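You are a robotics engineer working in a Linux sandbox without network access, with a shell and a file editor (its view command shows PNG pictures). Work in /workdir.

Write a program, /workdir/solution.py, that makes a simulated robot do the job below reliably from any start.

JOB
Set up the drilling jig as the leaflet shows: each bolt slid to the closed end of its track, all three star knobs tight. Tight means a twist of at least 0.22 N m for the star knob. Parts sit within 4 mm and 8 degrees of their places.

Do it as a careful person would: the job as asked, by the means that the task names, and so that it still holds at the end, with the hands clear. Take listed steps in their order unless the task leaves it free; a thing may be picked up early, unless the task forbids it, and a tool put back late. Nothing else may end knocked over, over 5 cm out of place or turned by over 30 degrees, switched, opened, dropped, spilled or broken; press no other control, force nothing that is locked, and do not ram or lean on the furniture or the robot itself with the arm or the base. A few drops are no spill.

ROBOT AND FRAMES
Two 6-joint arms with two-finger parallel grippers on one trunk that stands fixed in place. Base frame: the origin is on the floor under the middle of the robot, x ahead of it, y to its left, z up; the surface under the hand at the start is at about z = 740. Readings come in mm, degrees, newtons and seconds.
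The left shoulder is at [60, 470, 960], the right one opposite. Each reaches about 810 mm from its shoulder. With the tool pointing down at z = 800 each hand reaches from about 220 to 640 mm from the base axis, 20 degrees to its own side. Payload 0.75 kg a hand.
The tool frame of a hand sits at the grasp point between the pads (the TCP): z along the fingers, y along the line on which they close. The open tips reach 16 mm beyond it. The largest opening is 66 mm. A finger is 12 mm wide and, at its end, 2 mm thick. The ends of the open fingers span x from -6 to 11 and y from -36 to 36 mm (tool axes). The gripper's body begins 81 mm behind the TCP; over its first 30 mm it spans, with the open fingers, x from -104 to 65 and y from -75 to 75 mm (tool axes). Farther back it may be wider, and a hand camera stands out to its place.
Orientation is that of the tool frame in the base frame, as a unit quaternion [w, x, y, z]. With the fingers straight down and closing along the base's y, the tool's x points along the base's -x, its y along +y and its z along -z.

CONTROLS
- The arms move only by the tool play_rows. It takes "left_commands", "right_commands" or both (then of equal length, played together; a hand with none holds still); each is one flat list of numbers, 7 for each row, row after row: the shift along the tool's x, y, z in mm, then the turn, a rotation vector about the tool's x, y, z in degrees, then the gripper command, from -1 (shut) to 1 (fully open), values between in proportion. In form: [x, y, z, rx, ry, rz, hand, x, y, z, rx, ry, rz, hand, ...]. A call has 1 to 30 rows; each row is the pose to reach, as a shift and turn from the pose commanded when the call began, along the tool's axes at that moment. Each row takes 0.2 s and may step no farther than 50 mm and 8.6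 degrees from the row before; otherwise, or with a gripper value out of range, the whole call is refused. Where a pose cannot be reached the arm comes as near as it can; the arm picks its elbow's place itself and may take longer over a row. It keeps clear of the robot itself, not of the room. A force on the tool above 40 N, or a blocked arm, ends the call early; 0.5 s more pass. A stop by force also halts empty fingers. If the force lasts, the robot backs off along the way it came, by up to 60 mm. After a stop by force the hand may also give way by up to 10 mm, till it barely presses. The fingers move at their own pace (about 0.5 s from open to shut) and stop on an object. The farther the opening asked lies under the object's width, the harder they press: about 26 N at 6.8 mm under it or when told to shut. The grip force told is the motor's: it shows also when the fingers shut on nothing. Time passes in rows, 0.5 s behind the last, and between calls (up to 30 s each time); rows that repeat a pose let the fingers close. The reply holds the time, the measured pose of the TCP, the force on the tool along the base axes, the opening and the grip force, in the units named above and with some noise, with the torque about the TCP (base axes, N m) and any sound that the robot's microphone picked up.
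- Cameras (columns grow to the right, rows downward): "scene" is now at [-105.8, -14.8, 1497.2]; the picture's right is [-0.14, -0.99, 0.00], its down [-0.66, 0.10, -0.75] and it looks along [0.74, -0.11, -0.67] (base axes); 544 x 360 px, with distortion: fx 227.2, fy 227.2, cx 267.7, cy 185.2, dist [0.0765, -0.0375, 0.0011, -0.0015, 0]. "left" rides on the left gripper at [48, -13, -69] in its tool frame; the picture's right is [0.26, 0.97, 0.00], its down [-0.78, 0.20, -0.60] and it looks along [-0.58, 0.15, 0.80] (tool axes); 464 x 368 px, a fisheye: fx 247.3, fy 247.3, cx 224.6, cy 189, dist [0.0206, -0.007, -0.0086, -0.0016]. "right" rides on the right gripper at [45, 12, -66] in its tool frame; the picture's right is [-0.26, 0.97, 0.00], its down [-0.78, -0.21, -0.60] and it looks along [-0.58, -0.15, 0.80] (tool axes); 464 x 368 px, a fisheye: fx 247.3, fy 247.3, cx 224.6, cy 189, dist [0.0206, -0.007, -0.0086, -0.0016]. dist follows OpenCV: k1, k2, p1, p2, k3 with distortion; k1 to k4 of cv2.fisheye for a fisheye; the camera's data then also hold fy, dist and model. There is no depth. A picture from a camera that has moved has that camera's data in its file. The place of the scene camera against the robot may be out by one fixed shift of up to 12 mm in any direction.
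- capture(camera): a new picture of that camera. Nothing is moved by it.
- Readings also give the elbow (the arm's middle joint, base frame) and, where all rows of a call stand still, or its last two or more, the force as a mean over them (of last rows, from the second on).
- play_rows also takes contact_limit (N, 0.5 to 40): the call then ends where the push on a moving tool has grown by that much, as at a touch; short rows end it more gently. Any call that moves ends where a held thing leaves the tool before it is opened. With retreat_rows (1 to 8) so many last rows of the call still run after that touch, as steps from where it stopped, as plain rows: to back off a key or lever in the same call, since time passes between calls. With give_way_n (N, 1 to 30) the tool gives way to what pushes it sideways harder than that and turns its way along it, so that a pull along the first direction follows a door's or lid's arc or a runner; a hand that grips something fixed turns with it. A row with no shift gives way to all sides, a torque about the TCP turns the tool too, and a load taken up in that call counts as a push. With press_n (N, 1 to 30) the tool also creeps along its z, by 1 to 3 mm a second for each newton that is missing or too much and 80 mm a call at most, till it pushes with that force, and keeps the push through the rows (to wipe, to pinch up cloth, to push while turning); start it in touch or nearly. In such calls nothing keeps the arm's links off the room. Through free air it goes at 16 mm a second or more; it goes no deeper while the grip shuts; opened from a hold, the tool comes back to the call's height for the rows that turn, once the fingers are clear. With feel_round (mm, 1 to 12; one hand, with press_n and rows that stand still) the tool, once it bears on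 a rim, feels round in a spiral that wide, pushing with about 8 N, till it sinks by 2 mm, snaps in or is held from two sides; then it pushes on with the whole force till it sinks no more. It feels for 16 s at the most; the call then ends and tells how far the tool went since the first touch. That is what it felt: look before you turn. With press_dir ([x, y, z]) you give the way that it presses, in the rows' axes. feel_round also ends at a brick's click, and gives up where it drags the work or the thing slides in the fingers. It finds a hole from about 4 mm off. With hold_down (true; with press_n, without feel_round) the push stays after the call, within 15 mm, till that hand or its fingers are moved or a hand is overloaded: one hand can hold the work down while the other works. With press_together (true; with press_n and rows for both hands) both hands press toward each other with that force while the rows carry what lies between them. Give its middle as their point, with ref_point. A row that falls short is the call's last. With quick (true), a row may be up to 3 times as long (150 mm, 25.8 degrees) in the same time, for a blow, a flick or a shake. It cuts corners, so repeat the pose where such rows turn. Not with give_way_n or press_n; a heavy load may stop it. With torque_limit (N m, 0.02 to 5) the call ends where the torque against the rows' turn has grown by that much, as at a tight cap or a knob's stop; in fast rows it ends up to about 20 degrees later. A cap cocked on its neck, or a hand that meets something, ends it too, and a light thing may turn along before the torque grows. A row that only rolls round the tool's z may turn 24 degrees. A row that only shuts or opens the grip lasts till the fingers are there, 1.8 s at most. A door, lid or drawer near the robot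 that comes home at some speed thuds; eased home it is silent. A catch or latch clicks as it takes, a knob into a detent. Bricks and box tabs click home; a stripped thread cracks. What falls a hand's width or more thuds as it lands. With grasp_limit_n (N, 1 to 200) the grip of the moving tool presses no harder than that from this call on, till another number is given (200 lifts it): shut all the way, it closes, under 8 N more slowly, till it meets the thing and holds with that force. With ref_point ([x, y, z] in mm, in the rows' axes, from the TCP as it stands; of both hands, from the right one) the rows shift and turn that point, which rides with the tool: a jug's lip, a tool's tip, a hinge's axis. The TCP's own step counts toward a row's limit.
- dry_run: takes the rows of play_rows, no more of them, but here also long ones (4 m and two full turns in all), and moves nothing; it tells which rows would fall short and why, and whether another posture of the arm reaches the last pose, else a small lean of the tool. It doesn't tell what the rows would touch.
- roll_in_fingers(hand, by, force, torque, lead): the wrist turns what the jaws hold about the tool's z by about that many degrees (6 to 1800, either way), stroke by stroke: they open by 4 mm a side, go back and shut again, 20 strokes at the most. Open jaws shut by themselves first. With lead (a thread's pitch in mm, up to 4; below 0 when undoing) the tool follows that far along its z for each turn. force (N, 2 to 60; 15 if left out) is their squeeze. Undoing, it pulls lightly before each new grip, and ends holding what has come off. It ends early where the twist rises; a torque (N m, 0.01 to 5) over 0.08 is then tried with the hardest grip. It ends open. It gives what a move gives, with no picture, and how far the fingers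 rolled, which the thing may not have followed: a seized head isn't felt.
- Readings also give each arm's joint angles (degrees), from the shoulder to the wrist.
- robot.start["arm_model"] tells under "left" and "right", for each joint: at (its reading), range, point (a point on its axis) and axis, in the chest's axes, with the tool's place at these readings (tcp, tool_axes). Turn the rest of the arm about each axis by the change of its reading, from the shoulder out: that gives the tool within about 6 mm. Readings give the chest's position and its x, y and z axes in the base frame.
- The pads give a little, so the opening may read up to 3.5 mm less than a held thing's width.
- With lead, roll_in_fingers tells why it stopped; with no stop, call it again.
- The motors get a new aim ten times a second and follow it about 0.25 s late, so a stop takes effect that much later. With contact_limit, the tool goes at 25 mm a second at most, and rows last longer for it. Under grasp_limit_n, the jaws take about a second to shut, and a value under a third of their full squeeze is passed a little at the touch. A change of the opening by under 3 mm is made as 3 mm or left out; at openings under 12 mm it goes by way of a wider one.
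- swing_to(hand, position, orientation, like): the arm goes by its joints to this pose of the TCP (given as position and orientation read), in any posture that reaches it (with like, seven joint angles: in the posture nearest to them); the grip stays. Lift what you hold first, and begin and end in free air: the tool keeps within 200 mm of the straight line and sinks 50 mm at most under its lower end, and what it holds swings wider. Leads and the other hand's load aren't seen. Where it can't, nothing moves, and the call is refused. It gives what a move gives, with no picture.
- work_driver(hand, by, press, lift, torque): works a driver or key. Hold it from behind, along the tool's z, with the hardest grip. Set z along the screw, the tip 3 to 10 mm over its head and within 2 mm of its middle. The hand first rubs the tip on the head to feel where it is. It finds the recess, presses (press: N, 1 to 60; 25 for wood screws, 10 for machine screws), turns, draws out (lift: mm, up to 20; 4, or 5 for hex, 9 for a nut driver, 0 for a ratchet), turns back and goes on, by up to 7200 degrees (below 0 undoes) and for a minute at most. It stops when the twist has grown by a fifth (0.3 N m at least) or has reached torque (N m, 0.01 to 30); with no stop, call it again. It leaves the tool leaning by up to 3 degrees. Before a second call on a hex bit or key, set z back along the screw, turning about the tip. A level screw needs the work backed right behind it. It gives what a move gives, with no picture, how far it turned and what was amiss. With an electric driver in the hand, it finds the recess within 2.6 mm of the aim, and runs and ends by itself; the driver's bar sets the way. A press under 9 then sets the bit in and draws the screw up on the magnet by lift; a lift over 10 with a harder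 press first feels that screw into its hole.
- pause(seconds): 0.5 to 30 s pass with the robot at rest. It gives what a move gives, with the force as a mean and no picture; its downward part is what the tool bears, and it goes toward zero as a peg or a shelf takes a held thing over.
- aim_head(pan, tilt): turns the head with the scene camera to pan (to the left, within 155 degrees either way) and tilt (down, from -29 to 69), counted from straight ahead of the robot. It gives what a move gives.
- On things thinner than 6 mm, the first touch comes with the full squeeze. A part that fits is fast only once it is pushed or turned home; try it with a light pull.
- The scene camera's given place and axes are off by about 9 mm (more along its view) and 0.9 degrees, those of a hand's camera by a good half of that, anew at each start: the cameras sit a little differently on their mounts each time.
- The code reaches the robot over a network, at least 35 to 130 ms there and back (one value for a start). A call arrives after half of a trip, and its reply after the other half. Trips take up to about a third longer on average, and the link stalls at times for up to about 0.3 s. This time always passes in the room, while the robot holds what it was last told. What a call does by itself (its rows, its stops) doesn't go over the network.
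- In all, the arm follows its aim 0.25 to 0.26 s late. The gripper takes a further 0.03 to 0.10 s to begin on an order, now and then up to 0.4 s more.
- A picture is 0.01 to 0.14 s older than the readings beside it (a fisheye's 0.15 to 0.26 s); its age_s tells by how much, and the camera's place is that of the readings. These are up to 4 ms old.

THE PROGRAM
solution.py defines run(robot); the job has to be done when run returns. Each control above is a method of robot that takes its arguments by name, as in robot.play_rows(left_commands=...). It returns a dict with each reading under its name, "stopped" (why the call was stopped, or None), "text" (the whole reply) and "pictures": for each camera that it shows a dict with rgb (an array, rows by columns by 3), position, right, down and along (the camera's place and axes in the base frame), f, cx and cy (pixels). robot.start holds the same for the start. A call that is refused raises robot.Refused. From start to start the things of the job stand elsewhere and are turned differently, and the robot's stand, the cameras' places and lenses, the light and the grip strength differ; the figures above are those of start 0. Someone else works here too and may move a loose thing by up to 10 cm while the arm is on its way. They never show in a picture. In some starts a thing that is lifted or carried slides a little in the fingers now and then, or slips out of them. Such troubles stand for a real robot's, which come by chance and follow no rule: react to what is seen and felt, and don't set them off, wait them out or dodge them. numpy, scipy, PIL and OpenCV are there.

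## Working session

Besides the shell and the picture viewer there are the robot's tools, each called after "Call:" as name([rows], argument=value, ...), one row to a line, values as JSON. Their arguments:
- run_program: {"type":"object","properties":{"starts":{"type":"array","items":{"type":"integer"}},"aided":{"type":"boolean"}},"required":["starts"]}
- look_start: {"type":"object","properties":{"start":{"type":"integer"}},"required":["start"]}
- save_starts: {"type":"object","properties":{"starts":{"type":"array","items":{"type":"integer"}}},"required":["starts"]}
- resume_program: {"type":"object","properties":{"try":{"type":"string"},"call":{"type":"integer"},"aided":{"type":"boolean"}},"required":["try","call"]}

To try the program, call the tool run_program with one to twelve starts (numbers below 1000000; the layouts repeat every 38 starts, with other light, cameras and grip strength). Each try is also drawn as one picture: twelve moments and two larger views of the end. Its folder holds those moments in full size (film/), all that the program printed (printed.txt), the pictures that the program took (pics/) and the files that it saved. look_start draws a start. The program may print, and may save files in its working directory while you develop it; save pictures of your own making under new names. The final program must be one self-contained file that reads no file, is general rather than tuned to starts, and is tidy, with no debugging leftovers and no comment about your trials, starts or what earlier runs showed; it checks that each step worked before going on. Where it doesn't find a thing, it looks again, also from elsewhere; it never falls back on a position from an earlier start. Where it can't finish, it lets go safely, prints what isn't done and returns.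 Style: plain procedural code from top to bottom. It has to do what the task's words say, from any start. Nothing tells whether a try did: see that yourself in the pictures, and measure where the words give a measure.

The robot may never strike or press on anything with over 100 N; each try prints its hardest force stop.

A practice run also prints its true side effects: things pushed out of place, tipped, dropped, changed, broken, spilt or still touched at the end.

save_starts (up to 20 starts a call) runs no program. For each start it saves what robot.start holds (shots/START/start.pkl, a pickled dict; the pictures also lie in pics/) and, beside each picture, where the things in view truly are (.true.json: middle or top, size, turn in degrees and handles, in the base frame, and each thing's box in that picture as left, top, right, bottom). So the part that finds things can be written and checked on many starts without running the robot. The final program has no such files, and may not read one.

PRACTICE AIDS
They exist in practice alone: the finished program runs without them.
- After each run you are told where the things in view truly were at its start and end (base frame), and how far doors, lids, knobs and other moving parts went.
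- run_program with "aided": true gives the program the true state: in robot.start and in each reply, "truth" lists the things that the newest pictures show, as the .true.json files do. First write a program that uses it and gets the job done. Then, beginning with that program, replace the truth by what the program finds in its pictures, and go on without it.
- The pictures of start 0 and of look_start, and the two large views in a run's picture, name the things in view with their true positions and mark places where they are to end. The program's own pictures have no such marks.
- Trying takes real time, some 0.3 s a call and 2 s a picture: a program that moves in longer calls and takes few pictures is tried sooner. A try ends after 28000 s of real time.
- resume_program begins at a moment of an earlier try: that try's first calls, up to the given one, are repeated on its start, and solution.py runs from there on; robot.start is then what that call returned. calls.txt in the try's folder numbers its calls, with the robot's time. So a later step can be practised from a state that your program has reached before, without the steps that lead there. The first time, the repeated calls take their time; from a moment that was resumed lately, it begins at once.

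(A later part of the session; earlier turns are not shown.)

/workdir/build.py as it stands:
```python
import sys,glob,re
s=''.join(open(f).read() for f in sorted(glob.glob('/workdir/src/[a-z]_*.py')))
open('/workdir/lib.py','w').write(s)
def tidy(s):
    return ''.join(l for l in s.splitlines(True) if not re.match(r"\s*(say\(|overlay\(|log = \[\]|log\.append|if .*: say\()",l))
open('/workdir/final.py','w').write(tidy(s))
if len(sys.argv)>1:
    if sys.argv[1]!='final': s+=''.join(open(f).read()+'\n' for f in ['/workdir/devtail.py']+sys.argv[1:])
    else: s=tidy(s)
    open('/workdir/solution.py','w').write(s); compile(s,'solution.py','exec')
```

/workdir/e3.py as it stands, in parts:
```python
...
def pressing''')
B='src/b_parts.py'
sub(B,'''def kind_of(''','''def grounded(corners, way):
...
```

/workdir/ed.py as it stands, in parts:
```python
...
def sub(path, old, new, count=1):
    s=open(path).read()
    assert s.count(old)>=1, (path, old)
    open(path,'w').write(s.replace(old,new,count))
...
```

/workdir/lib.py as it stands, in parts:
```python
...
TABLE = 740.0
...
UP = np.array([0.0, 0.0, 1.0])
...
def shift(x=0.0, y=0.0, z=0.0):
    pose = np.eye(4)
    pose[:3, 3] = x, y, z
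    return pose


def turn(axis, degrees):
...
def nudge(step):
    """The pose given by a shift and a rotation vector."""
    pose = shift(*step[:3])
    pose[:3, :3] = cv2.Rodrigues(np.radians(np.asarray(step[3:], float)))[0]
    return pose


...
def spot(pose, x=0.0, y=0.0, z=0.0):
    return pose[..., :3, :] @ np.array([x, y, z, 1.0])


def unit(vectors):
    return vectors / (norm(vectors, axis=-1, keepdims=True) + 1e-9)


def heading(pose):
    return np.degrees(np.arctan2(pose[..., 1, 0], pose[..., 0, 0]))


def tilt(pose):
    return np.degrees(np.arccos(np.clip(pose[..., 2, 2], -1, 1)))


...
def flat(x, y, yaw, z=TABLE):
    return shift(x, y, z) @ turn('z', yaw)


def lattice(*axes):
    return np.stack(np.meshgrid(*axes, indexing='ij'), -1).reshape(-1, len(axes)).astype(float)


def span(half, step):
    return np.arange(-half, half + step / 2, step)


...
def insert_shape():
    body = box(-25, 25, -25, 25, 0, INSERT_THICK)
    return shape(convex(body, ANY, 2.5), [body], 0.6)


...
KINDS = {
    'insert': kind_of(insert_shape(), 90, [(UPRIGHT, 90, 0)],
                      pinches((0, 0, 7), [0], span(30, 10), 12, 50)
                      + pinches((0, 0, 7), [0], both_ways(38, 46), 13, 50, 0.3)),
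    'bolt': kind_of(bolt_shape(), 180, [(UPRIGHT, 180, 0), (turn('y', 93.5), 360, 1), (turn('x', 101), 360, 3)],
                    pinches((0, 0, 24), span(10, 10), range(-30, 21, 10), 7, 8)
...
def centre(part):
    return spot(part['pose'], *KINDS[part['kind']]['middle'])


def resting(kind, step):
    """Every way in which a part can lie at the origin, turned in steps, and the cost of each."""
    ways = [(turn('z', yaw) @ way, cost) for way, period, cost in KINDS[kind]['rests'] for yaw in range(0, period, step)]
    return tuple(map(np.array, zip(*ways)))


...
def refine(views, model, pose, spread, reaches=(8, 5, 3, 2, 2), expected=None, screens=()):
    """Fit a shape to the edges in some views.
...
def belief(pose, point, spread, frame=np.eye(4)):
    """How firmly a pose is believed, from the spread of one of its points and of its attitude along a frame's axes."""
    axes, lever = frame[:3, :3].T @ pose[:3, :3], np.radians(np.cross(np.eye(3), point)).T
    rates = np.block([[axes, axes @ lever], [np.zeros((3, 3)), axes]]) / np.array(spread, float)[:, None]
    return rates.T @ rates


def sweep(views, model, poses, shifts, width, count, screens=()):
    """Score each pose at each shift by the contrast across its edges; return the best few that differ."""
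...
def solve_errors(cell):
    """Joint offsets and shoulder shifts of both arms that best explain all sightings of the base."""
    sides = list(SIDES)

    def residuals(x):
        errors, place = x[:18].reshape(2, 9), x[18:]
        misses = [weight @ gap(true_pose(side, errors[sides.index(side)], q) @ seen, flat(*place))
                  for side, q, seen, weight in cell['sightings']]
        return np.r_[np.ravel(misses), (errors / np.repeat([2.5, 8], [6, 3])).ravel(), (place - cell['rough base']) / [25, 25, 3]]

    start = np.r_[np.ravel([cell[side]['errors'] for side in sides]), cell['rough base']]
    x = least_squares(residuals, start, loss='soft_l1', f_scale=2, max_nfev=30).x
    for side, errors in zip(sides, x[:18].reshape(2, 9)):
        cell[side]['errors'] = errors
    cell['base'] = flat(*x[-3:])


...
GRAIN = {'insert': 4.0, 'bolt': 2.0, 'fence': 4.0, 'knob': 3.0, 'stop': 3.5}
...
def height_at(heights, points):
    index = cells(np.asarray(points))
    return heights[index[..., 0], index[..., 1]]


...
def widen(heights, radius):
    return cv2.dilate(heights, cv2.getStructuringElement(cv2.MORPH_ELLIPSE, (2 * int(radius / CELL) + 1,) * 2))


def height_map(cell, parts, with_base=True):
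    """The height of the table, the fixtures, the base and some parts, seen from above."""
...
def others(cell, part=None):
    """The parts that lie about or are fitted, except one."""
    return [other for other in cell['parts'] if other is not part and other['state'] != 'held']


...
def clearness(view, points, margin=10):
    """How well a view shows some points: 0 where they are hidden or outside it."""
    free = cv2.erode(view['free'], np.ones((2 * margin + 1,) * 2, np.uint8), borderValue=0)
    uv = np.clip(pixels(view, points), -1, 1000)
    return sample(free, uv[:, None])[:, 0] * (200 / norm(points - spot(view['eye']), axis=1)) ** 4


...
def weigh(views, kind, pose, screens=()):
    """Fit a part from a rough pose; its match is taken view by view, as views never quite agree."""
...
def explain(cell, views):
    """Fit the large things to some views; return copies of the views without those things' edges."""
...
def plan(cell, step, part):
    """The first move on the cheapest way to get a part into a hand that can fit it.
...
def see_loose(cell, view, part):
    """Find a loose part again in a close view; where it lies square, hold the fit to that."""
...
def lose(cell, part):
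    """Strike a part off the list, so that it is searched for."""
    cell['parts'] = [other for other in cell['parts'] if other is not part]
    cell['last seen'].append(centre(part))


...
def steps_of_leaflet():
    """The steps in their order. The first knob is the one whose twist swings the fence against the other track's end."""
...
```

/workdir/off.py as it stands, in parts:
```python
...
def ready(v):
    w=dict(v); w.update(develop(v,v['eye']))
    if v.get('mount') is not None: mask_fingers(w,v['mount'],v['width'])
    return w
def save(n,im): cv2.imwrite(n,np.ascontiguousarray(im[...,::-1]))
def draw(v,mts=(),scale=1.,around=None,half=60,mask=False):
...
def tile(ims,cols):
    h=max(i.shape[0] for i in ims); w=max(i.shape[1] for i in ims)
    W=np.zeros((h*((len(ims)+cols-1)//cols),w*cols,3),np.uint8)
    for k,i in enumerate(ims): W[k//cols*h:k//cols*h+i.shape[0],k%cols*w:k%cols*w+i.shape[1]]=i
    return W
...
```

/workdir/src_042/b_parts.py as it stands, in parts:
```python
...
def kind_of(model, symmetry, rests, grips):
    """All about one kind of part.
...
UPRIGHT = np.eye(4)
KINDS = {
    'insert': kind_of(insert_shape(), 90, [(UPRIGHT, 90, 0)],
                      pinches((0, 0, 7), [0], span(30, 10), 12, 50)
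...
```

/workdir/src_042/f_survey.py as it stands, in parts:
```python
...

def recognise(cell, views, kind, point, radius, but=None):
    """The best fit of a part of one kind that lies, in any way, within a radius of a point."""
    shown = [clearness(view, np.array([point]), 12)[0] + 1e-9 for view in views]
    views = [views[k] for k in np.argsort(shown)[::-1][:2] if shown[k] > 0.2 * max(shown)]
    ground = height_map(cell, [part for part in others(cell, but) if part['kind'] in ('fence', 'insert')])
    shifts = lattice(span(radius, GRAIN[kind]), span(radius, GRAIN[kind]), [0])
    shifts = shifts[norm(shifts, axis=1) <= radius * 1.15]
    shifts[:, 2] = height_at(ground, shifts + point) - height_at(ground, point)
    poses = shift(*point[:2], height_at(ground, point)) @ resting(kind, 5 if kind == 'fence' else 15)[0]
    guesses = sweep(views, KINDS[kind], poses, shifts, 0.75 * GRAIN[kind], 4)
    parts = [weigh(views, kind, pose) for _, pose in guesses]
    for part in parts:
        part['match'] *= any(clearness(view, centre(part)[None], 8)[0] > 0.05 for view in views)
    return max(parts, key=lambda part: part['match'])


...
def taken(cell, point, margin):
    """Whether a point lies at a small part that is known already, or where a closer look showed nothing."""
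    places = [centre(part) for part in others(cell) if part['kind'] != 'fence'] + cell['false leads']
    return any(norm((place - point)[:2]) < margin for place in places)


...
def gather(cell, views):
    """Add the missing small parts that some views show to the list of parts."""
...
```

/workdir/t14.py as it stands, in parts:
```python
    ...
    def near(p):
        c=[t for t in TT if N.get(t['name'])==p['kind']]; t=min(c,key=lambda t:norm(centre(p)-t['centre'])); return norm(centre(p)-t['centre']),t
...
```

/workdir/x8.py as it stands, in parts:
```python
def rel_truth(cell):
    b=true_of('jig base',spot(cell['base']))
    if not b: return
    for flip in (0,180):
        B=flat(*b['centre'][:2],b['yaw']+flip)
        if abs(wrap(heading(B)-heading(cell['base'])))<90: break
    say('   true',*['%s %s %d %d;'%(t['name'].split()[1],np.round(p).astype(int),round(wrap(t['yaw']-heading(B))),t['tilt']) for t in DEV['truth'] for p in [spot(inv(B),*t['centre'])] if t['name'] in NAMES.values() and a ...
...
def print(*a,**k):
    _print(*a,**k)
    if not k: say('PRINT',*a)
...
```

View /workdir/tmp/a.png

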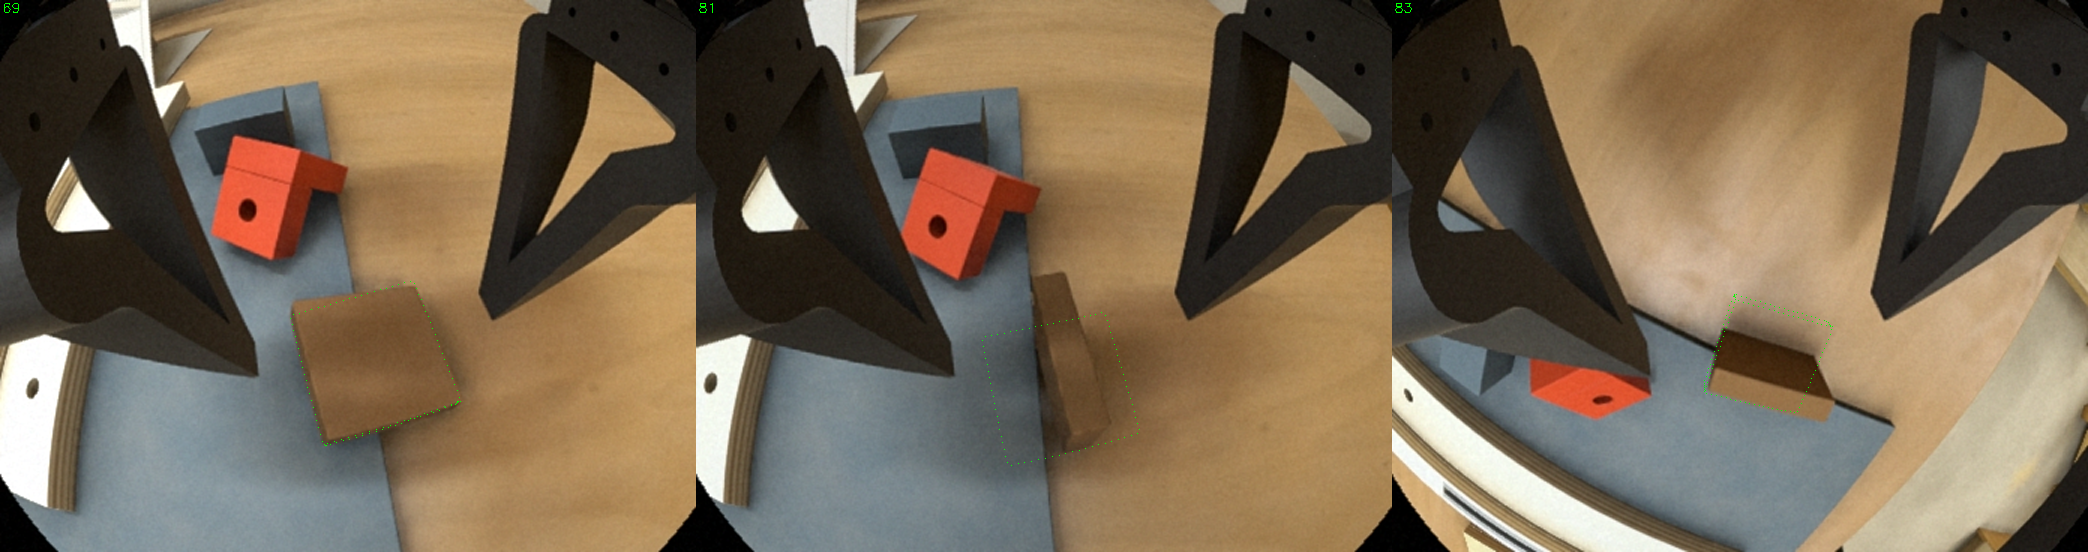

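```bash
cd /workdir; cat > t62.py <<'E'
from off import *
import os
def load(run,n):
    ks=sorted(int(f[3:-4]) for f in os.listdir('runs/'+run) if f.startswith('ck_') and f[3:-4].isdigit())
    return pickle.load(open(f'runs/{run}/ck_{ks[0]}.pkl','rb'))[1]
def propped(ground,kind,point):
    around=lattice(span(24,4),span(24,4),[0])+point
    h=height_at(ground,around)
    slope=(around-point)[:,:2].T@(h-h.mean())
    lean=np.degrees(np.arctan2(np.ptp(h),33))
    return shift(*point[:2],h.max()-1)@nudge([0,0,0,*lean*unit(np.array([slope[1],-slope[0],0]))])
def recognise2(cell, views, kind, point, radius, but=None):
    shown = [clearness(view, np.array([point]), 12)[0] + 1e-9 for view in views]
    views = [views[k] for k in np.argsort(shown)[::-1][:2] if shown[k] > 0.2 * max(shown)]
    ground = height_map(cell, [part for part in others(cell, but) if part['kind'] in ('fence',)])
    shifts = lattice(span(radius, GRAIN[kind]), span(radius, GRAIN[kind]), [0])
    shifts = shifts[norm(shifts, axis=1) <= radius * 1.15]
    shifts[:, 2] = height_at(ground, shifts + point) - height_at(ground, point)
    poses = shift(*point[:2], height_at(ground, point)) @ resting(kind, 15)[0]
    guesses = [p for _,p in sweep(views, KINDS[kind], poses, shifts, 0.75 * GRAIN[kind], 4)]
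    if MODE==1:
        guesses+=[propped(ground,kind,spot(p))@turn('z',heading(p)) for p in guesses]
    if MODE==2:
        step=height_at(widen(ground,14)+widen(-ground,14),shifts+point)>5
        if step.any():
            c=shifts[step][norm(shifts[step]-shifts[step].mean(0),axis=1).argmin()]+point
            poses=propped(ground,kind,c)@resting(kind,15)[0]
            guesses+=[p for _,p in sweep(views,KINDS[kind],poses,(shifts[step]+point-c)*[1,1,0],0.75*GRAIN[kind],3)]
    parts = [weigh(views, kind, pose) for pose in guesses]
    return max(parts, key=lambda part: part['match'])
for run in sys.argv[1:]:
    try: cell=load(run,0)
    except Exception as e: print(run,e); continue
    cell['parts']=[p for p in cell['parts'] if p['kind']!='insert']
    A=views(run); t0=[t for v in A for t in v['truth'] or [] if 'insert' in t['name']][0]
    c=np.array(t0['centre']); print(run,t0['centre'],t0['yaw'],t0['tilt'])
    V=[ready(v) for v in A if v['side']!='scene' and 27<v['n']<300 and v.get('mount') is not None and any('insert' in t['name'] and norm(t['centre']-c)<3 and abs(t['tilt']-t0['tilt'])<2 for t in v['truth'])]
    V=[v for v in V if clearness(v,c[None],12)[0]>0.15]
    far=[v for v in V if norm(spot(v['eye'])-c)>170]; near=[v for v in V if norm(spot(v['eye'])-c)<=170]
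    groups=[]
    for v in far:
        if groups and v['n']-groups[-1][-1]['n']<=6: groups[-1].append(v)
        else: groups.append([v])
    for g,r in [(g,44) for g in groups[:5]]+[([v],12) for v in near[:2]]:
        plain=explain(cell,g) if r==44 else g
        out=[]
        for MODE in (0,1,2):
            p=recognise2(cell,plain,'insert',np.r_[c[:2]+(r==44)*np.array([15,-15])+4,740],r)
            out.append('%s t%2.0f m%.2f'%((centre(p)-c).round(),tilt(p['pose']),p['match']))
        print('  ',[v['n'] for v in g],r,' | '.join(out))
E
time python t62.py 042_start87 042_start85 042_start86 042_start82 041_start78 041_start93 040_start55 037_start25 037_start17
```

```text
042_start87 [428.0, -480.0, 754.0] -166.0 19
   [50] 44 [-6. -7. -9.] t 4 m0.38 | [-5. -5. -1.] t18 m0.51 | [-5. -5. -1.] t18 m0.51
   [69] 12 [-3. -3. -7.] t 7 m0.39 | [-3. -3. -3.] t11 m0.40 | [-3. -3. -3.] t11 m0.39
042_start85 [481.0, -478.0, 753.0] -117.0 13
   [51] 44 [ 5.  6. -7.] t 1 m0.29 | [ 5.  7. -1.] t13 m0.41 | [ 5.  7. -0.] t13 m0.40
   [106] 44 [10.  4. -7.] t 2 m0.28 | [ 5.  7. -1.] t13 m0.44 | [ 5.  7. -0.] t13 m0.44
   [142, 148, 150] 44 [ 7.  6. -7.] t 5 m0.23 | [5. 7. 0.] t13 m0.35 | [5. 7. 0.] t13 m0.35
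   [190] 44 [ 9.  3. -8.] t 7 m0.31 | [ 5.  6. -1.] t14 m0.44 | [ 5.  6. -1.] t14 m0.44
   [226, 232] 44 [ 6.  7. -2.] t10 m0.29 | [ 5.  7. -1.] t13 m0.31 | [ 5.  7. -1.] t13 m0.31
   [278] 12 [ 6.  7. -2.] t14 m0.68 | [ 6.  7. -2.] t14 m0.68 | [ 6.  7. -2.] t14 m0.68
   [280] 12 [ 6.  9. -3.] t 8 m0.58 | [ 5.  7. -2.] t13 m0.70 | [ 5.  7. -2.] t14 m0.70
042_start86 [392.0, -375.0, 753.0] 70.0 15
   [43] 44 [-5.  3.  1.] t 8 m0.33 | [-4.  1. -1.] t15 m0.54 | [-4.  1. -1.] t15 m0.54
   [53] 44 [-6.  2. -1.] t 8 m0.50 | [-5.  3. -2.] t16 m0.61 | [-5.  3. -2.] t16 m0.61
   [73] 12 [-5.  3. -1.] t 7 m0.46 | [-5.  3. -1.] t11 m0.50 | [-5.  3. -1.] t 7 m0.46
042_start82 [583.0, -403.0, 750.0] -46.0 8
   [46, 48, 50, 52] 44 [ 7.  2. -3.] t 7 m0.37 | [ 7.  2. -3.] t 7 m0.37 | [ 7.  2. -3.] t 7 m0.37
   [73] 12 [ 9.  4. -4.] t15 m0.37 | [ 9.  4. -4.] t15 m0.37 | [ 9.  4. -4.] t15 m0.37
   [75] 12 [ 8.  2. -3.] t 8 m0.27 | [ 8.  2. -4.] t 7 m0.28 | [ 8.  2. -3.] t 8 m0.27
041_start78 [419.0, -440.0, 751.0] 123.0 10
   [43] 44 [-7. -3. -6.] t 1 m0.18 | [-2. -2.  2.] t21 m0.27 | [-4.  4.  3.] t11 m0.22
   [51, 53] 44 [-4. -1. -4.] t 7 m0.38 | [-3.  2.  1.] t11 m0.42 | [-3.  2.  1.] t11 m0.42
041_start93 [437.0, -402.0, 750.0] -40.0 8
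   [44, 50, 52] 44 [ 4. -2. -2.] t 6 m0.50 | [ 4. -2. -2.] t 6 m0.50 | [ 4. -2. -2.] t 6 m0.50
   [71] 12 [ 4. -1. -2.] t 8 m0.54 | [ 4. -1. -2.] t 7 m0.56 | [ 4. -1. -2.] t 8 m0.54
040_start55 [438.0, -402.0, 750.0] -40.0 8
   [42, 44, 50, 52] 44 [ 4.  1. -0.] t 7 m0.45 | [ 4.  1. -0.] t 7 m0.45 | [ 4.  1. -0.] t 7 m0.45
   [69] 12 [ 4.  1. -3.] t 6 m0.47 | [ 5.  1. -4.] t 5 m0.47 | [ 4.  1. -3.] t 6 m0.47
037_start25 [419.0, -472.0, 753.0] 7.0 16
   [51] 44 [ 5. -6. -7.] t11 m0.46 | [ 4. -4. -1.] t14 m0.53 | [ 4. -4. -1.] t14 m0.53
   [106, 108] 44 [ 5. -4. -6.] t 1 m0.23 | [ 4. -4.  1.] t15 m0.46 | [ 4. -4.  1.] t15 m0.46
   [140] 44 [8. 3. 1.] t 1 m0.25 | [ 5. -3. -1.] t11 m0.36 | [ 8. -2. -0.] t13 m0.31
   [148, 150] 44 [ 5. -5. -7.] t 5 m0.33 | [ 4. -4.  1.] t15 m0.53 | [ 4. -4.  1.] t15 m0.53
   [190, 196] 44 [ 3. -2.  1.] t11 m0.49 | [ 3. -3.  2.] t15 m0.57 | [ 3. -3.  2.] t15 m0.57
   [194] 12 [ 6. -2. -7.] t 4 m0.28 | [ 5. -2.  0.] t14 m0.51 | [ 5. -2.  0.] t13 m0.50
037_start17 [438.0, -402.0, 750.0] -40.0 8
   [42, 48, 50] 44 [ 1. -1. -3.] t 4 m0.37 | [ 1. -1. -3.] t 4 m0.37 | [ 1. -1. -3.] t 4 m0.37
   [68] 12 [ 2. -1. -1.] t 8 m0.50 | [ 2. -1. -0.] t 8 m0.51 | [ 2. -1. -1.] t 8 m0.50
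real	0m16.591s
user	0m15.128s
sys	0m1.436s
```

```bash
cd /workdir; python - <<'E'
from ed import *
sub('src/b_parts.py',"kind_of(insert_shape(), 90, [(UPRIGHT, 90, 0)],","kind_of(insert_shape(), 90, [(UPRIGHT, 90, 0), (turn('x', 90), 180, 9)],")
sub('src/f_survey.py','''def recognise(cell,''','''def propped(ground, pose):
    """The pose of the insert if it rests there with one side on a board's edge."""
    around = lattice(span(24, 4), span(24, 4), [0])
    heights = height_at(ground, around + spot(pose))
    axis = unit(np.cross((heights - heights.mean()) @ around, UP))
    lean = np.degrees(np.arctan2(np.ptp(heights), 33))
    return nudge([*pose[:2, 3], heights.max() - 1, *lean * axis]) @ turn('z', heading(pose))


def recognise(cell,''')
sub('src/f_survey.py','''    guesses = sweep(views, KINDS[kind], poses, shifts, 0.75 * GRAIN[kind], 4)
    parts = [weigh(views, kind, pose) for _, pose in guesses]
''','''    guesses = [pose for _, pose in sweep(views, KINDS[kind], poses, shifts, 0.75 * GRAIN[kind], 4)]
    if kind == 'insert':
        guesses += [pose for pose in (propped(ground, pose) for pose in guesses if tilt(pose) < 1) if 1 < tilt(pose) < 50]
    parts = [weigh(views, kind, pose) for pose in guesses]
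''')
E
python build.py; cat > t63.py <<'E'
from off import *
import os
def load(run):
    ks=sorted(int(f[3:-4]) for f in os.listdir('runs/'+run) if f.startswith('ck_') and f[3:-4].isdigit())
    return pickle.load(open(f'runs/{run}/ck_{ks[0]}.pkl','rb'))[1]
for run in sys.argv[1:]:
    cell=load(run); cell['parts']=[p for p in cell['parts'] if p['kind']!='insert']; cell['base']=flat(*cell['rough base'])
    A=views(run); t0=[t for v in A for t in v['truth'] or [] if 'insert' in t['name']][0]; c=np.array(t0['centre'])
    s=[k for k,v in enumerate(A) if v['side']=='scene'][-1 if 0 else 1]
    cell['base']=flat(*cell['rough base'])
    b=[t for v in A[:s] for t in v['truth'] if t['name']=='jig base'][0]
    sb=cell['sightings']; 
    import copy; c2=copy.deepcopy(cell); solve_errors(c2); cell['base']=c2['base']
    out=[]
    for g in (A[s+1:s+7],A[s+7:s+13]):
        g=[ready(v) for v in g]; plain=explain(cell,g)
        tiles = lattice(np.arange(cell['edge'] + 60, 720, 70), span(560, 70), [TABLE])
        shown = np.max([clearness(view, tiles) for view in g], 0); t=time.time()
        for p in tiles[shown>0.2]:
            r=recognise(cell,plain,'insert',p,44)
            if not taken(cell,centre(r),18): out.append((r['match'],norm(centre(r)-c)<20,tilt(r['pose']),centre(r)))
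    f=lambda L:'%.2f t%2.0f %s'%(lambda o:(o[0],o[2],o[3].round()))(max(L,key=lambda o:o[0])) if L else '-'
    print(run,'true t',t0['tilt'],'| real',f([o for o in out if o[1]]),'| false flat',f([o for o in out if not o[1] and o[2]<50]),'| false edge',f([o for o in out if not o[1] and o[2]>50]),'%.0fs'%(time.time()-t),flush=True)
E
(python t63.py $(ls runs | grep ^042) 040_start28 040_start29 040_start30 040_start31 040_start32 040_start33 > tmp/o1 2>&1 &  python t63.py $(ls runs | grep ^041) 040_start34 040_start35 040_start36 040_start37 040_start55 040_start61 > tmp/o2 2>&1; wait); cat tmp/o1 tmp/o2
```

```text
042_start102 true t 0 | real 0.63 t 1 [ 606. -529.  745.] | false flat 0.16 t38 [ 375. -175.  769.] | false edge 0.17 t87 [ 560. -426.  809.] 6s
042_start82 true t 8 | real 0.37 t 6 [ 590. -401.  747.] | false flat 0.19 t50 [ 577. -322.  785.] | false edge 0.33 t101 [563. 163. 766.] 6s
042_start84 true t 0 | real 0.58 t 2 [ 542. -417.  745.] | false flat 0.14 t 7 [509. 145. 770.] | false edge 0.16 t87 [564. 167. 765.] 5s
042_start85 true t 13 | real 0.40 t13 [ 486. -472.  752.] | false flat 0.14 t 1 [ 326. -520.  745.] | false edge 0.20 t89 [307. 566. 765.] 5s
042_start86 true t 15 | real 0.58 t14 [ 386. -373.  752.] | false flat 0.18 t42 [385.  49. 770.] | false edge 0.20 t84 [ 514. -165.  765.] 6s
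042_start87 true t 19 | real 0.51 t18 [ 423. -485.  753.] | false flat 0.17 t 2 [328. 272. 745.] | false edge 0.26 t90 [ 421. -468.  776.] 5s
042_start91 true t 0 | real 0.62 t 1 [ 318. -210.  753.] | false flat 0.24 t 6 [ 507. -231.  787.] | false edge 0.44 t87 [ 421. -600.  765.] 5s
042_start92 true t 0 | real 0.61 t 2 [ 411. -432.  745.] | false flat 0.22 t40 [463. 145. 768.] | false edge 0.18 t90 [ 527. -276.  774.] 5s
042_start94 true t 0 | real 0.63 t 2 [ 519. -368.  756.] | false flat 0.15 t39 [423. -95. 769.] | false edge 0.23 t89 [ 313. -595.  765.] 6s
042_start95 true t 0 | real 0.64 t 1 [ 624. -301.  757.] | false flat 0.18 t 4 [561. 144. 770.] | false edge 0.20 t93 [ 561. -324.  808.] 5s
042_start96 true t 0 | real 0.57 t 1 [ 452. -362.  746.] | false flat 0.19 t 1 [408. -49. 770.] | false edge 0.24 t87 [ 586. -611.  766.] 5s
042_start98 true t 0 | real 0.80 t 3 [ 349. -261.  756.] | false flat 0.11 t 3 [368. 123. 771.] | false edge 0.33 t83 [ 605. -609.  765.] 5s
040_start28 true t 0 | real 0.69 t 6 [ 354. -213.  754.] | false flat 0.21 t36 [286. 240. 769.] | false edge 0.39 t90 [ 529. -582.  765.] 5s
040_start29 true t 0 | real 0.60 t 2 [ 529. -407.  745.] | false flat 0.16 t 2 [307. 481. 745.] | false edge 0.31 t87 [ 544. -317.  774.] 5s
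040_start30 true t 0 | real 0.76 t 1 [ 435. -359.  755.] | false flat 0.16 t 1 [ 622. -376.  789.] | false edge 0.14 t90 [593. 297. 774.] 4s
040_start31 true t 0 | real 0.43 t 9 [ 364. -314.  754.] | false flat 0.28 t 3 [562. 162. 769.] | false edge 0.24 t88 [476. 309. 774.] 5s
040_start32 true t 0 | real 0.63 t 1 [ 355. -274.  757.] | false flat 0.14 t 5 [ 586. -277.  787.] | false edge 0.39 t88 [ 591. -599.  765.] 6s
040_start33 true t 0 | real 0.55 t 1 [ 447. -341.  757.] | false flat 0.17 t 5 [ 624. -320.  790.] | false edge 0.14 t91 [641. 298. 773.] 5s
041_start74 true t 0 | real 0.85 t 1 [ 379. -261.  753.] | false flat 0.15 t 1 [320. 186. 745.] | false edge 0.30 t94 [ 397. -271.  774.] 5s
041_start76 true t 0 | real 0.83 t 3 [ 398. -419.  754.] | false flat 0.17 t 1 [447. 114. 772.] | false edge 0.24 t98 [ 400. -395.  777.] 5s
041_start77 true t 0 | real 0.58 t 4 [ 444. -377.  746.] | false flat 0.17 t 0 [ 320. -269.  745.] | false edge 0.41 t92 [ 585. -609.  766.] 5s
041_start78 true t 10 | real 0.43 t11 [ 416. -438.  752.] | false flat 0.18 t 5 [ 639. -391.  755.] | false edge 0.18 t88 [ 537. -400.  775.] 4s
041_start79 true t 0 | real 0.54 t 2 [ 452. -292.  756.] | false flat 0.11 t 0 [269. 531. 745.] | false edge 0.51 t92 [ 498. -607.  766.] 6s
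041_start80 true t 0 | real 0.68 t 3 [ 517. -379.  753.] | false flat 0.25 t 1 [406. -25. 771.] | false edge 0.18 t81 [ 534. -266.  798.] 5s
041_start81 true t 0 | real 0.63 t 2 [ 513. -380.  747.] | false flat 0.26 t 7 [ 575. -284.  787.] | false edge 0.39 t97 [ 586. -610.  766.] 5s
041_start83 true t 0 | real 0.81 t 1 [ 367. -264.  757.] | false flat 0.15 t 1 [318. 174. 745.] | false edge 0.39 t84 [ 425. -614.  767.] 5s
041_start88 true t 0 | real 0.63 t 1 [ 490. -438.  753.] | false flat 0.13 t 1 [ 320. -242.  745.] | false edge 0.18 t93 [ 549. -427.  807.] 5s
041_start89 true t 0 | real 0.49 t 1 [ 406. -346.  753.] | false flat 0.20 t10 [ 577. -328.  789.] | false edge 0.13 t90 [317. 545. 765.] 5s
041_start90 true t 0 | real 0.51 t 1 [ 488. -478.  744.] | false flat 0.15 t 4 [ 409. -119.  770.] | false edge 0.18 t86 [318. 601. 766.] 5s
041_start93 true t 8 | real 0.51 t 6 [ 441. -404.  748.] | false flat 0.16 t 0 [ 324. -272.  745.] | false edge 0.17 t79 [536. 158. 765.] 5s
040_start34 true t 0 | real 0.62 t 1 [ 404. -288.  754.] | false flat 0.28 t 7 [ 578. -284.  788.] | false edge 0.41 t84 [ 581. -611.  766.] 6s
040_start35 true t 0 | real 0.76 t 1 [ 422. -323.  750.] | false flat 0.14 t 4 [435. 155. 770.] | false edge 0.16 t93 [ 570. -388.  767.] 4s
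040_start36 true t 0 | real 0.79 t 1 [ 384. -260.  754.] | false flat 0.16 t 1 [326. 266. 745.] | false edge 0.34 t80 [ 584. -606.  765.] 5s
040_start37 true t 0 | real 0.64 t 2 [ 399. -370.  753.] | false flat 0.24 t40 [397.  62. 769.] | false edge 0.22 t97 [ 554. -443.  765.] 4s
040_start55 true t 8 | real 0.42 t 6 [ 442. -401.  748.] | false flat 0.19 t11 [ 584. -324.  788.] | false edge 0.26 t93 [ 456. -314.  775.] 6s
040_start61 true t 0 | real 0.52 t 3 [ 410. -403.  755.] | false flat 0.14 t 2 [ 512. -123.  771.] | false edge 0.16 t89 [ 409. -170.  764.] 5s
```

```bash
cd /workdir; python - <<'E'
from ed import *
sub('src/f_survey.py','''    poses = shift(*point[:2], height_at(ground, point)) @ resting(kind, 5 if kind == 'fence' else 15)[0]
''','''    ways, costs = resting(kind, 5 if kind == 'fence' else 15)
    handled = but is not None or any(norm((place - point)[:2]) < 120 for place in cell['last seen'])
    poses = shift(*point[:2], height_at(ground, point)) @ ways[(costs == 0) | (kind != 'insert' or handled)]
''')
sub('src/f_survey.py','''    """The best fit of a part of one kind that lies, in any way, within a radius of a point."""''','''    """The best fit of a part of one kind that lies, in any way, within a radius of a point.

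    The insert is taken to stand on edge only where it has been handled.
    """''')
E
python build.py; cat > t64.py <<'E'
from off import *
import copy
run='042_start87'
cell=pickle.load(open(f'runs/{run}/ck_67.pkl','rb'))[1]; cell['steps']=steps_of_leaflet()
V={v['n']:v for v in views(run)}
ins=[p for p in cell['parts'] if p['kind']=='insert'][0]
ims=[]
for n in (69,81,83):
    v=ready(V[n]); print(n,see_loose(cell,v,ins),centre(ins),tilt(ins['pose']),ins['match']); ims.append(draw(v,[(KINDS['insert'],ins['pose'])],1.4))
    m=plan(cell,cell['steps'][0],ins); t=ins['pose']@KINDS['insert']['twins'][m['twin']]@KINDS['insert']['grips'][m['grip']]
    print('  ',m['cost'],m['twin'],m['grip'],180-tilt(t),t[2,1],None if m['stage'] is None else (spot(m['stage']),tilt(m['stage'])))
save('tmp/a.png',tile(ims,3))
for g in ((88,90,92,94),(138,140,142,144),(188,190,192,194)):
    c=copy.deepcopy(cell); lose(c,[p for p in c['parts'] if p['kind']=='insert'][0]); gather(c,[ready(V[n]) for n in g if n in V])
    print([(centre(p),tilt(p['pose']),p['match']) for p in c['parts'] if p['kind']=='insert'])
E
python t64.py
```

```text
69 True [ 425.4 -483.3  747.4] 6.861348026210354 0.4163097962897421
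   3.24294805358863 0 4 3.147929956912293 0.0034949830055407255 None
81 True [ 426.  -484.4  765.1] 90.0283461144961 0.44329501149909956
   6.921705747570913 3 9 44.028595429379806 0.002899730080598357 (array([342., -40., 766.]), np.float64(0.0))
83 True [ 425.7 -483.4  764.8] 90.20271844379648 0.8006151732877698
   6.929253755764392 3 9 44.20280930378857 -0.0017532750352092993 (array([342., -40., 766.]), np.float64(0.0))
[(array([ 425.7, -486.6,  765.7]), np.float64(83.04950356457188), np.float64(0.5156409583166639))]
[(array([ 425.7, -484.9,  765. ]), np.float64(89.02292911060398), np.float64(0.4814318597510616))]
[]
```

View /workdir/tmp/a.png

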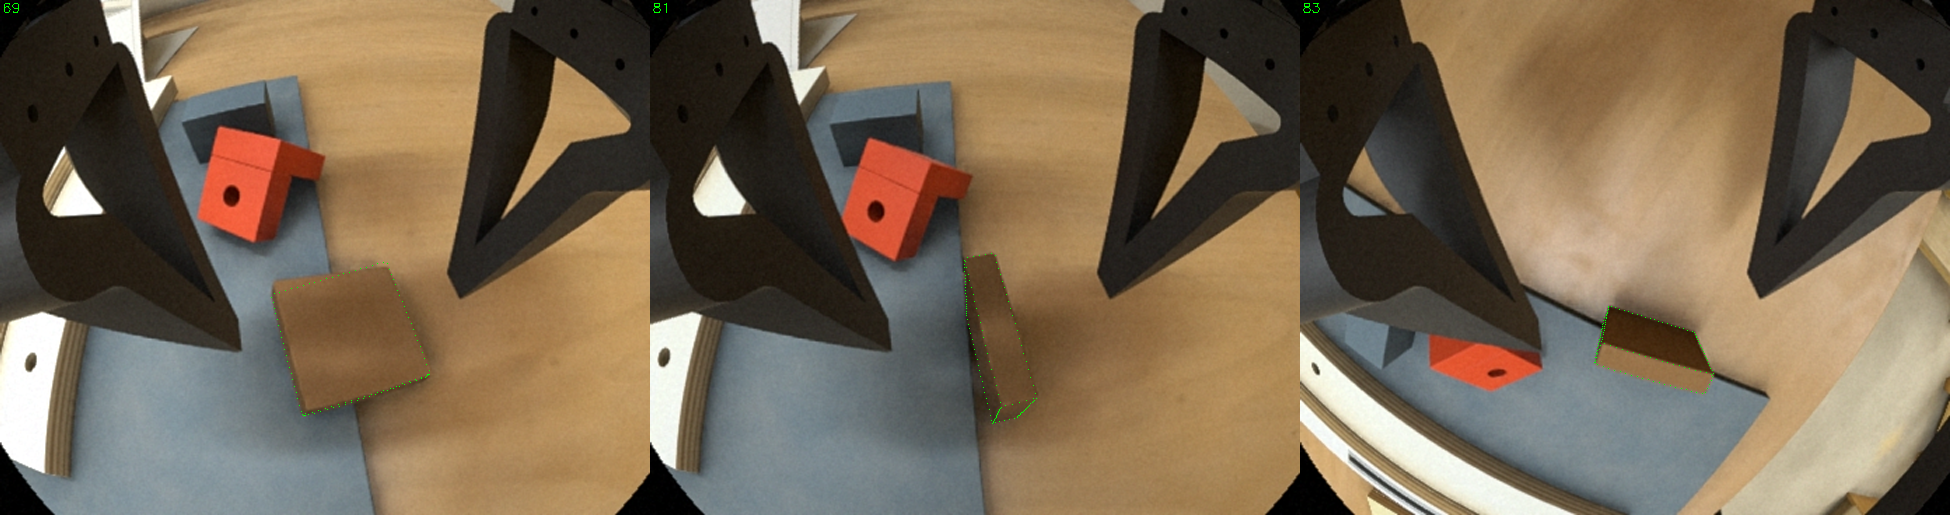

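```bash
cd /workdir; cat > t65.py <<'E'
from off import *
import copy,os
def load(run):
    ks=sorted(int(f[3:-4]) for f in os.listdir('runs/'+run) if f.startswith('ck_') and f[3:-4].isdigit())
    return pickle.load(open(f'runs/{run}/ck_{ks[0]}.pkl','rb'))[1]
ims=[]
for run,g,n,tt in (('042_start87',[50],69,19),('042_start86',[43,53],73,15),('042_start82',[46,48,50,52],73,8),('042_start85',[51],278,13),('042_start85',[51],280,13),('041_start93',[44,50,52],71,8),('040_start55',[42,44,50,52],69,8),('037_start25',[51],194,16)):
    cell=load(run); cell['parts']=[p for p in cell['parts'] if p['kind']!='insert']
    V={v['n']:v for v in views(run)}; t0=[t for t in V[n]['truth'] if 'insert' in t['name']][0]; c=np.array(t0['centre'])
    p=recognise(cell,explain(cell,[ready(V[k]) for k in g]),'insert',c,44); cell['parts'].append(p)
    v=ready(V[n]); print(run,tt,'survey',centre(p)-c,tilt(p['pose']).round(),round(p['match'],2))
    M=KINDS['insert']
    for reaches in ((19,13,7,3),(10,7,5,3),(6,4,3,2)):
      for sp in ([8,8,3,8,8,15],[4,4,2,2,2,5]):
        f=refine([v],M,p['pose'],belief(p['pose'],M['middle'],sp),reaches); print('    ',reaches,sp[3],spot(f['pose'],*M['middle'])-c,tilt(f['pose']).round(),round((f['match']+f['all round'])/2,2))
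    ims.append(draw(v,[(M,f['pose'])],3,c,70))
    see_loose(cell,v,p); print('   close',centre(p)-c,tilt(p['pose']).round(),round(p['match'],2))
save('tmp/a.png',tile(ims,4))
E
python t65.py
```

```text
042_start87 19 survey [-4.9 -4.9 -1. ] 18.0 0.51
     (19, 13, 7, 3) 8 [-3.3 -4.  -2.2] 17.0 0.41
     (19, 13, 7, 3) 2 [-3.8 -4.3 -0.9] 18.0 0.48
     (10, 7, 5, 3) 8 [-3.3 -4.  -2.2] 18.0 0.41
     (10, 7, 5, 3) 2 [-3.8 -4.3 -0.8] 18.0 0.5
     (6, 4, 3, 2) 8 [-3.8 -4.3 -0.7] 18.0 0.5
     (6, 4, 3, 2) 2 [-3.8 -4.3 -0.8] 18.0 0.5
   close [-3.3 -4.  -2.2] 17.0 0.47
042_start86 15 survey [-5.9  2.  -0.1] 15.0 0.55
     (19, 13, 7, 3) 8 [-5.8  3.  -1.1] 9.0 0.42
     (19, 13, 7, 3) 2 [-5.6  2.4 -0.6] 14.0 0.55
     (10, 7, 5, 3) 8 [-5.6  2.5 -0.6] 14.0 0.55
     (10, 7, 5, 3) 2 [-5.6  2.5 -0.6] 15.0 0.55
     (6, 4, 3, 2) 8 [-5.6  2.5 -0.8] 14.0 0.55
     (6, 4, 3, 2) 2 [-5.6  2.4 -0.7] 15.0 0.55
   close [-5.5  2.8 -0.7] 10.0 0.49
042_start82 8 survey [ 6.7  2.3 -2.4] 6.0 0.37
     (19, 13, 7, 3) 8 [ 8.4  3.5 -3. ] 16.0 0.36
     (19, 13, 7, 3) 2 [ 8.1  3.2 -1.4] 6.0 0.31
     (10, 7, 5, 3) 8 [ 8.4  3.5 -3. ] 16.0 0.36
     (10, 7, 5, 3) 2 [ 6.9  2.2 -0.5] 7.0 0.33
     (6, 4, 3, 2) 8 [6.4 1.8 0.2] 6.0 0.5
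     (6, 4, 3, 2) 2 [ 6.6  1.9 -0.4] 6.0 0.45
   close [ 8.4  3.5 -3. ] 16.0 0.39
042_start85 13 survey [ 4.7  6.5 -0.5] 13.0 0.41
     (19, 13, 7, 3) 8 [ 5.7  7.3 -1.7] 14.0 0.68
     (19, 13, 7, 3) 2 [ 5.6  7.3 -1.5] 14.0 0.67
     (10, 7, 5, 3) 8 [ 5.7  7.3 -1.7] 14.0 0.68
     (10, 7, 5, 3) 2 [ 5.6  7.3 -1.5] 14.0 0.67
     (6, 4, 3, 2) 8 [ 5.7  7.3 -1.7] 14.0 0.68
     (6, 4, 3, 2) 2 [ 5.6  7.3 -1.5] 14.0 0.67
   close [ 5.7  7.3 -1.7] 14.0 0.7
042_start85 13 survey [ 4.7  6.5 -0.5] 13.0 0.41
     (19, 13, 7, 3) 8 [ 5.3  7.3 -1.6] 14.0 0.5
     (19, 13, 7, 3) 2 [ 5.1  7.  -1.2] 13.0 0.56
     (10, 7, 5, 3) 8 [ 5.2  7.2 -1.5] 13.0 0.51
     (10, 7, 5, 3) 2 [ 5.1  6.8 -1.1] 13.0 0.64
     (6, 4, 3, 2) 8 [ 5.   6.7 -0.9] 13.0 0.71
     (6, 4, 3, 2) 2 [ 5.   6.7 -0.9] 13.0 0.71
   close [ 5.3  7.3 -1.7] 14.0 0.71
041_start93 8 survey [ 4.2 -1.7 -1.5] 6.0 0.5
     (19, 13, 7, 3) 8 [ 3.6 -1.2  0.1] 12.0 0.61
     (19, 13, 7, 3) 2 [ 3.9 -1.  -0.7] 7.0 0.48
     (10, 7, 5, 3) 8 [ 3.6 -1.2  0.1] 11.0 0.61
     (10, 7, 5, 3) 2 [ 3.9 -1.  -0.7] 7.0 0.48
     (6, 4, 3, 2) 8 [ 3.6 -1.2  0.1] 11.0 0.61
     (6, 4, 3, 2) 2 [ 3.9 -1.  -0.6] 7.0 0.49
   close [ 3.6 -1.2  0.1] 12.0 0.65
040_start55 8 survey [ 3.8  0.8 -0.5] 7.0 0.45
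     (19, 13, 7, 3) 8 [ 3.9  1.  -1.8] 7.0 0.48
     (19, 13, 7, 3) 2 [ 3.7  1.  -1.5] 7.0 0.47
     (10, 7, 5, 3) 8 [ 3.9  1.  -1.8] 7.0 0.48
     (10, 7, 5, 3) 2 [ 3.8  1.  -1.5] 7.0 0.46
     (6, 4, 3, 2) 8 [ 3.9  1.  -1.9] 7.0 0.48
     (6, 4, 3, 2) 2 [ 3.8  1.  -1.5] 7.0 0.46
   close [ 3.9  1.  -1.9] 7.0 0.51
037_start25 16 survey [ 3.9 -3.9 -1.2] 14.0 0.53
     (19, 13, 7, 3) 8 [ 4.7 -2.  -0.2] 13.0 0.5
     (19, 13, 7, 3) 2 [ 4.7 -2.  -0.3] 14.0 0.5
     (10, 7, 5, 3) 8 [ 4.7 -2.  -0.2] 13.0 0.49
     (10, 7, 5, 3) 2 [ 4.7 -2.  -0.3] 14.0 0.5
     (6, 4, 3, 2) 8 [ 4.7 -2.  -0.3] 13.0 0.49
     (6, 4, 3, 2) 2 [ 4.7 -2.  -0.3] 14.0 0.5
   close [ 4.7 -2.  -0.2] 13.0 0.52
```

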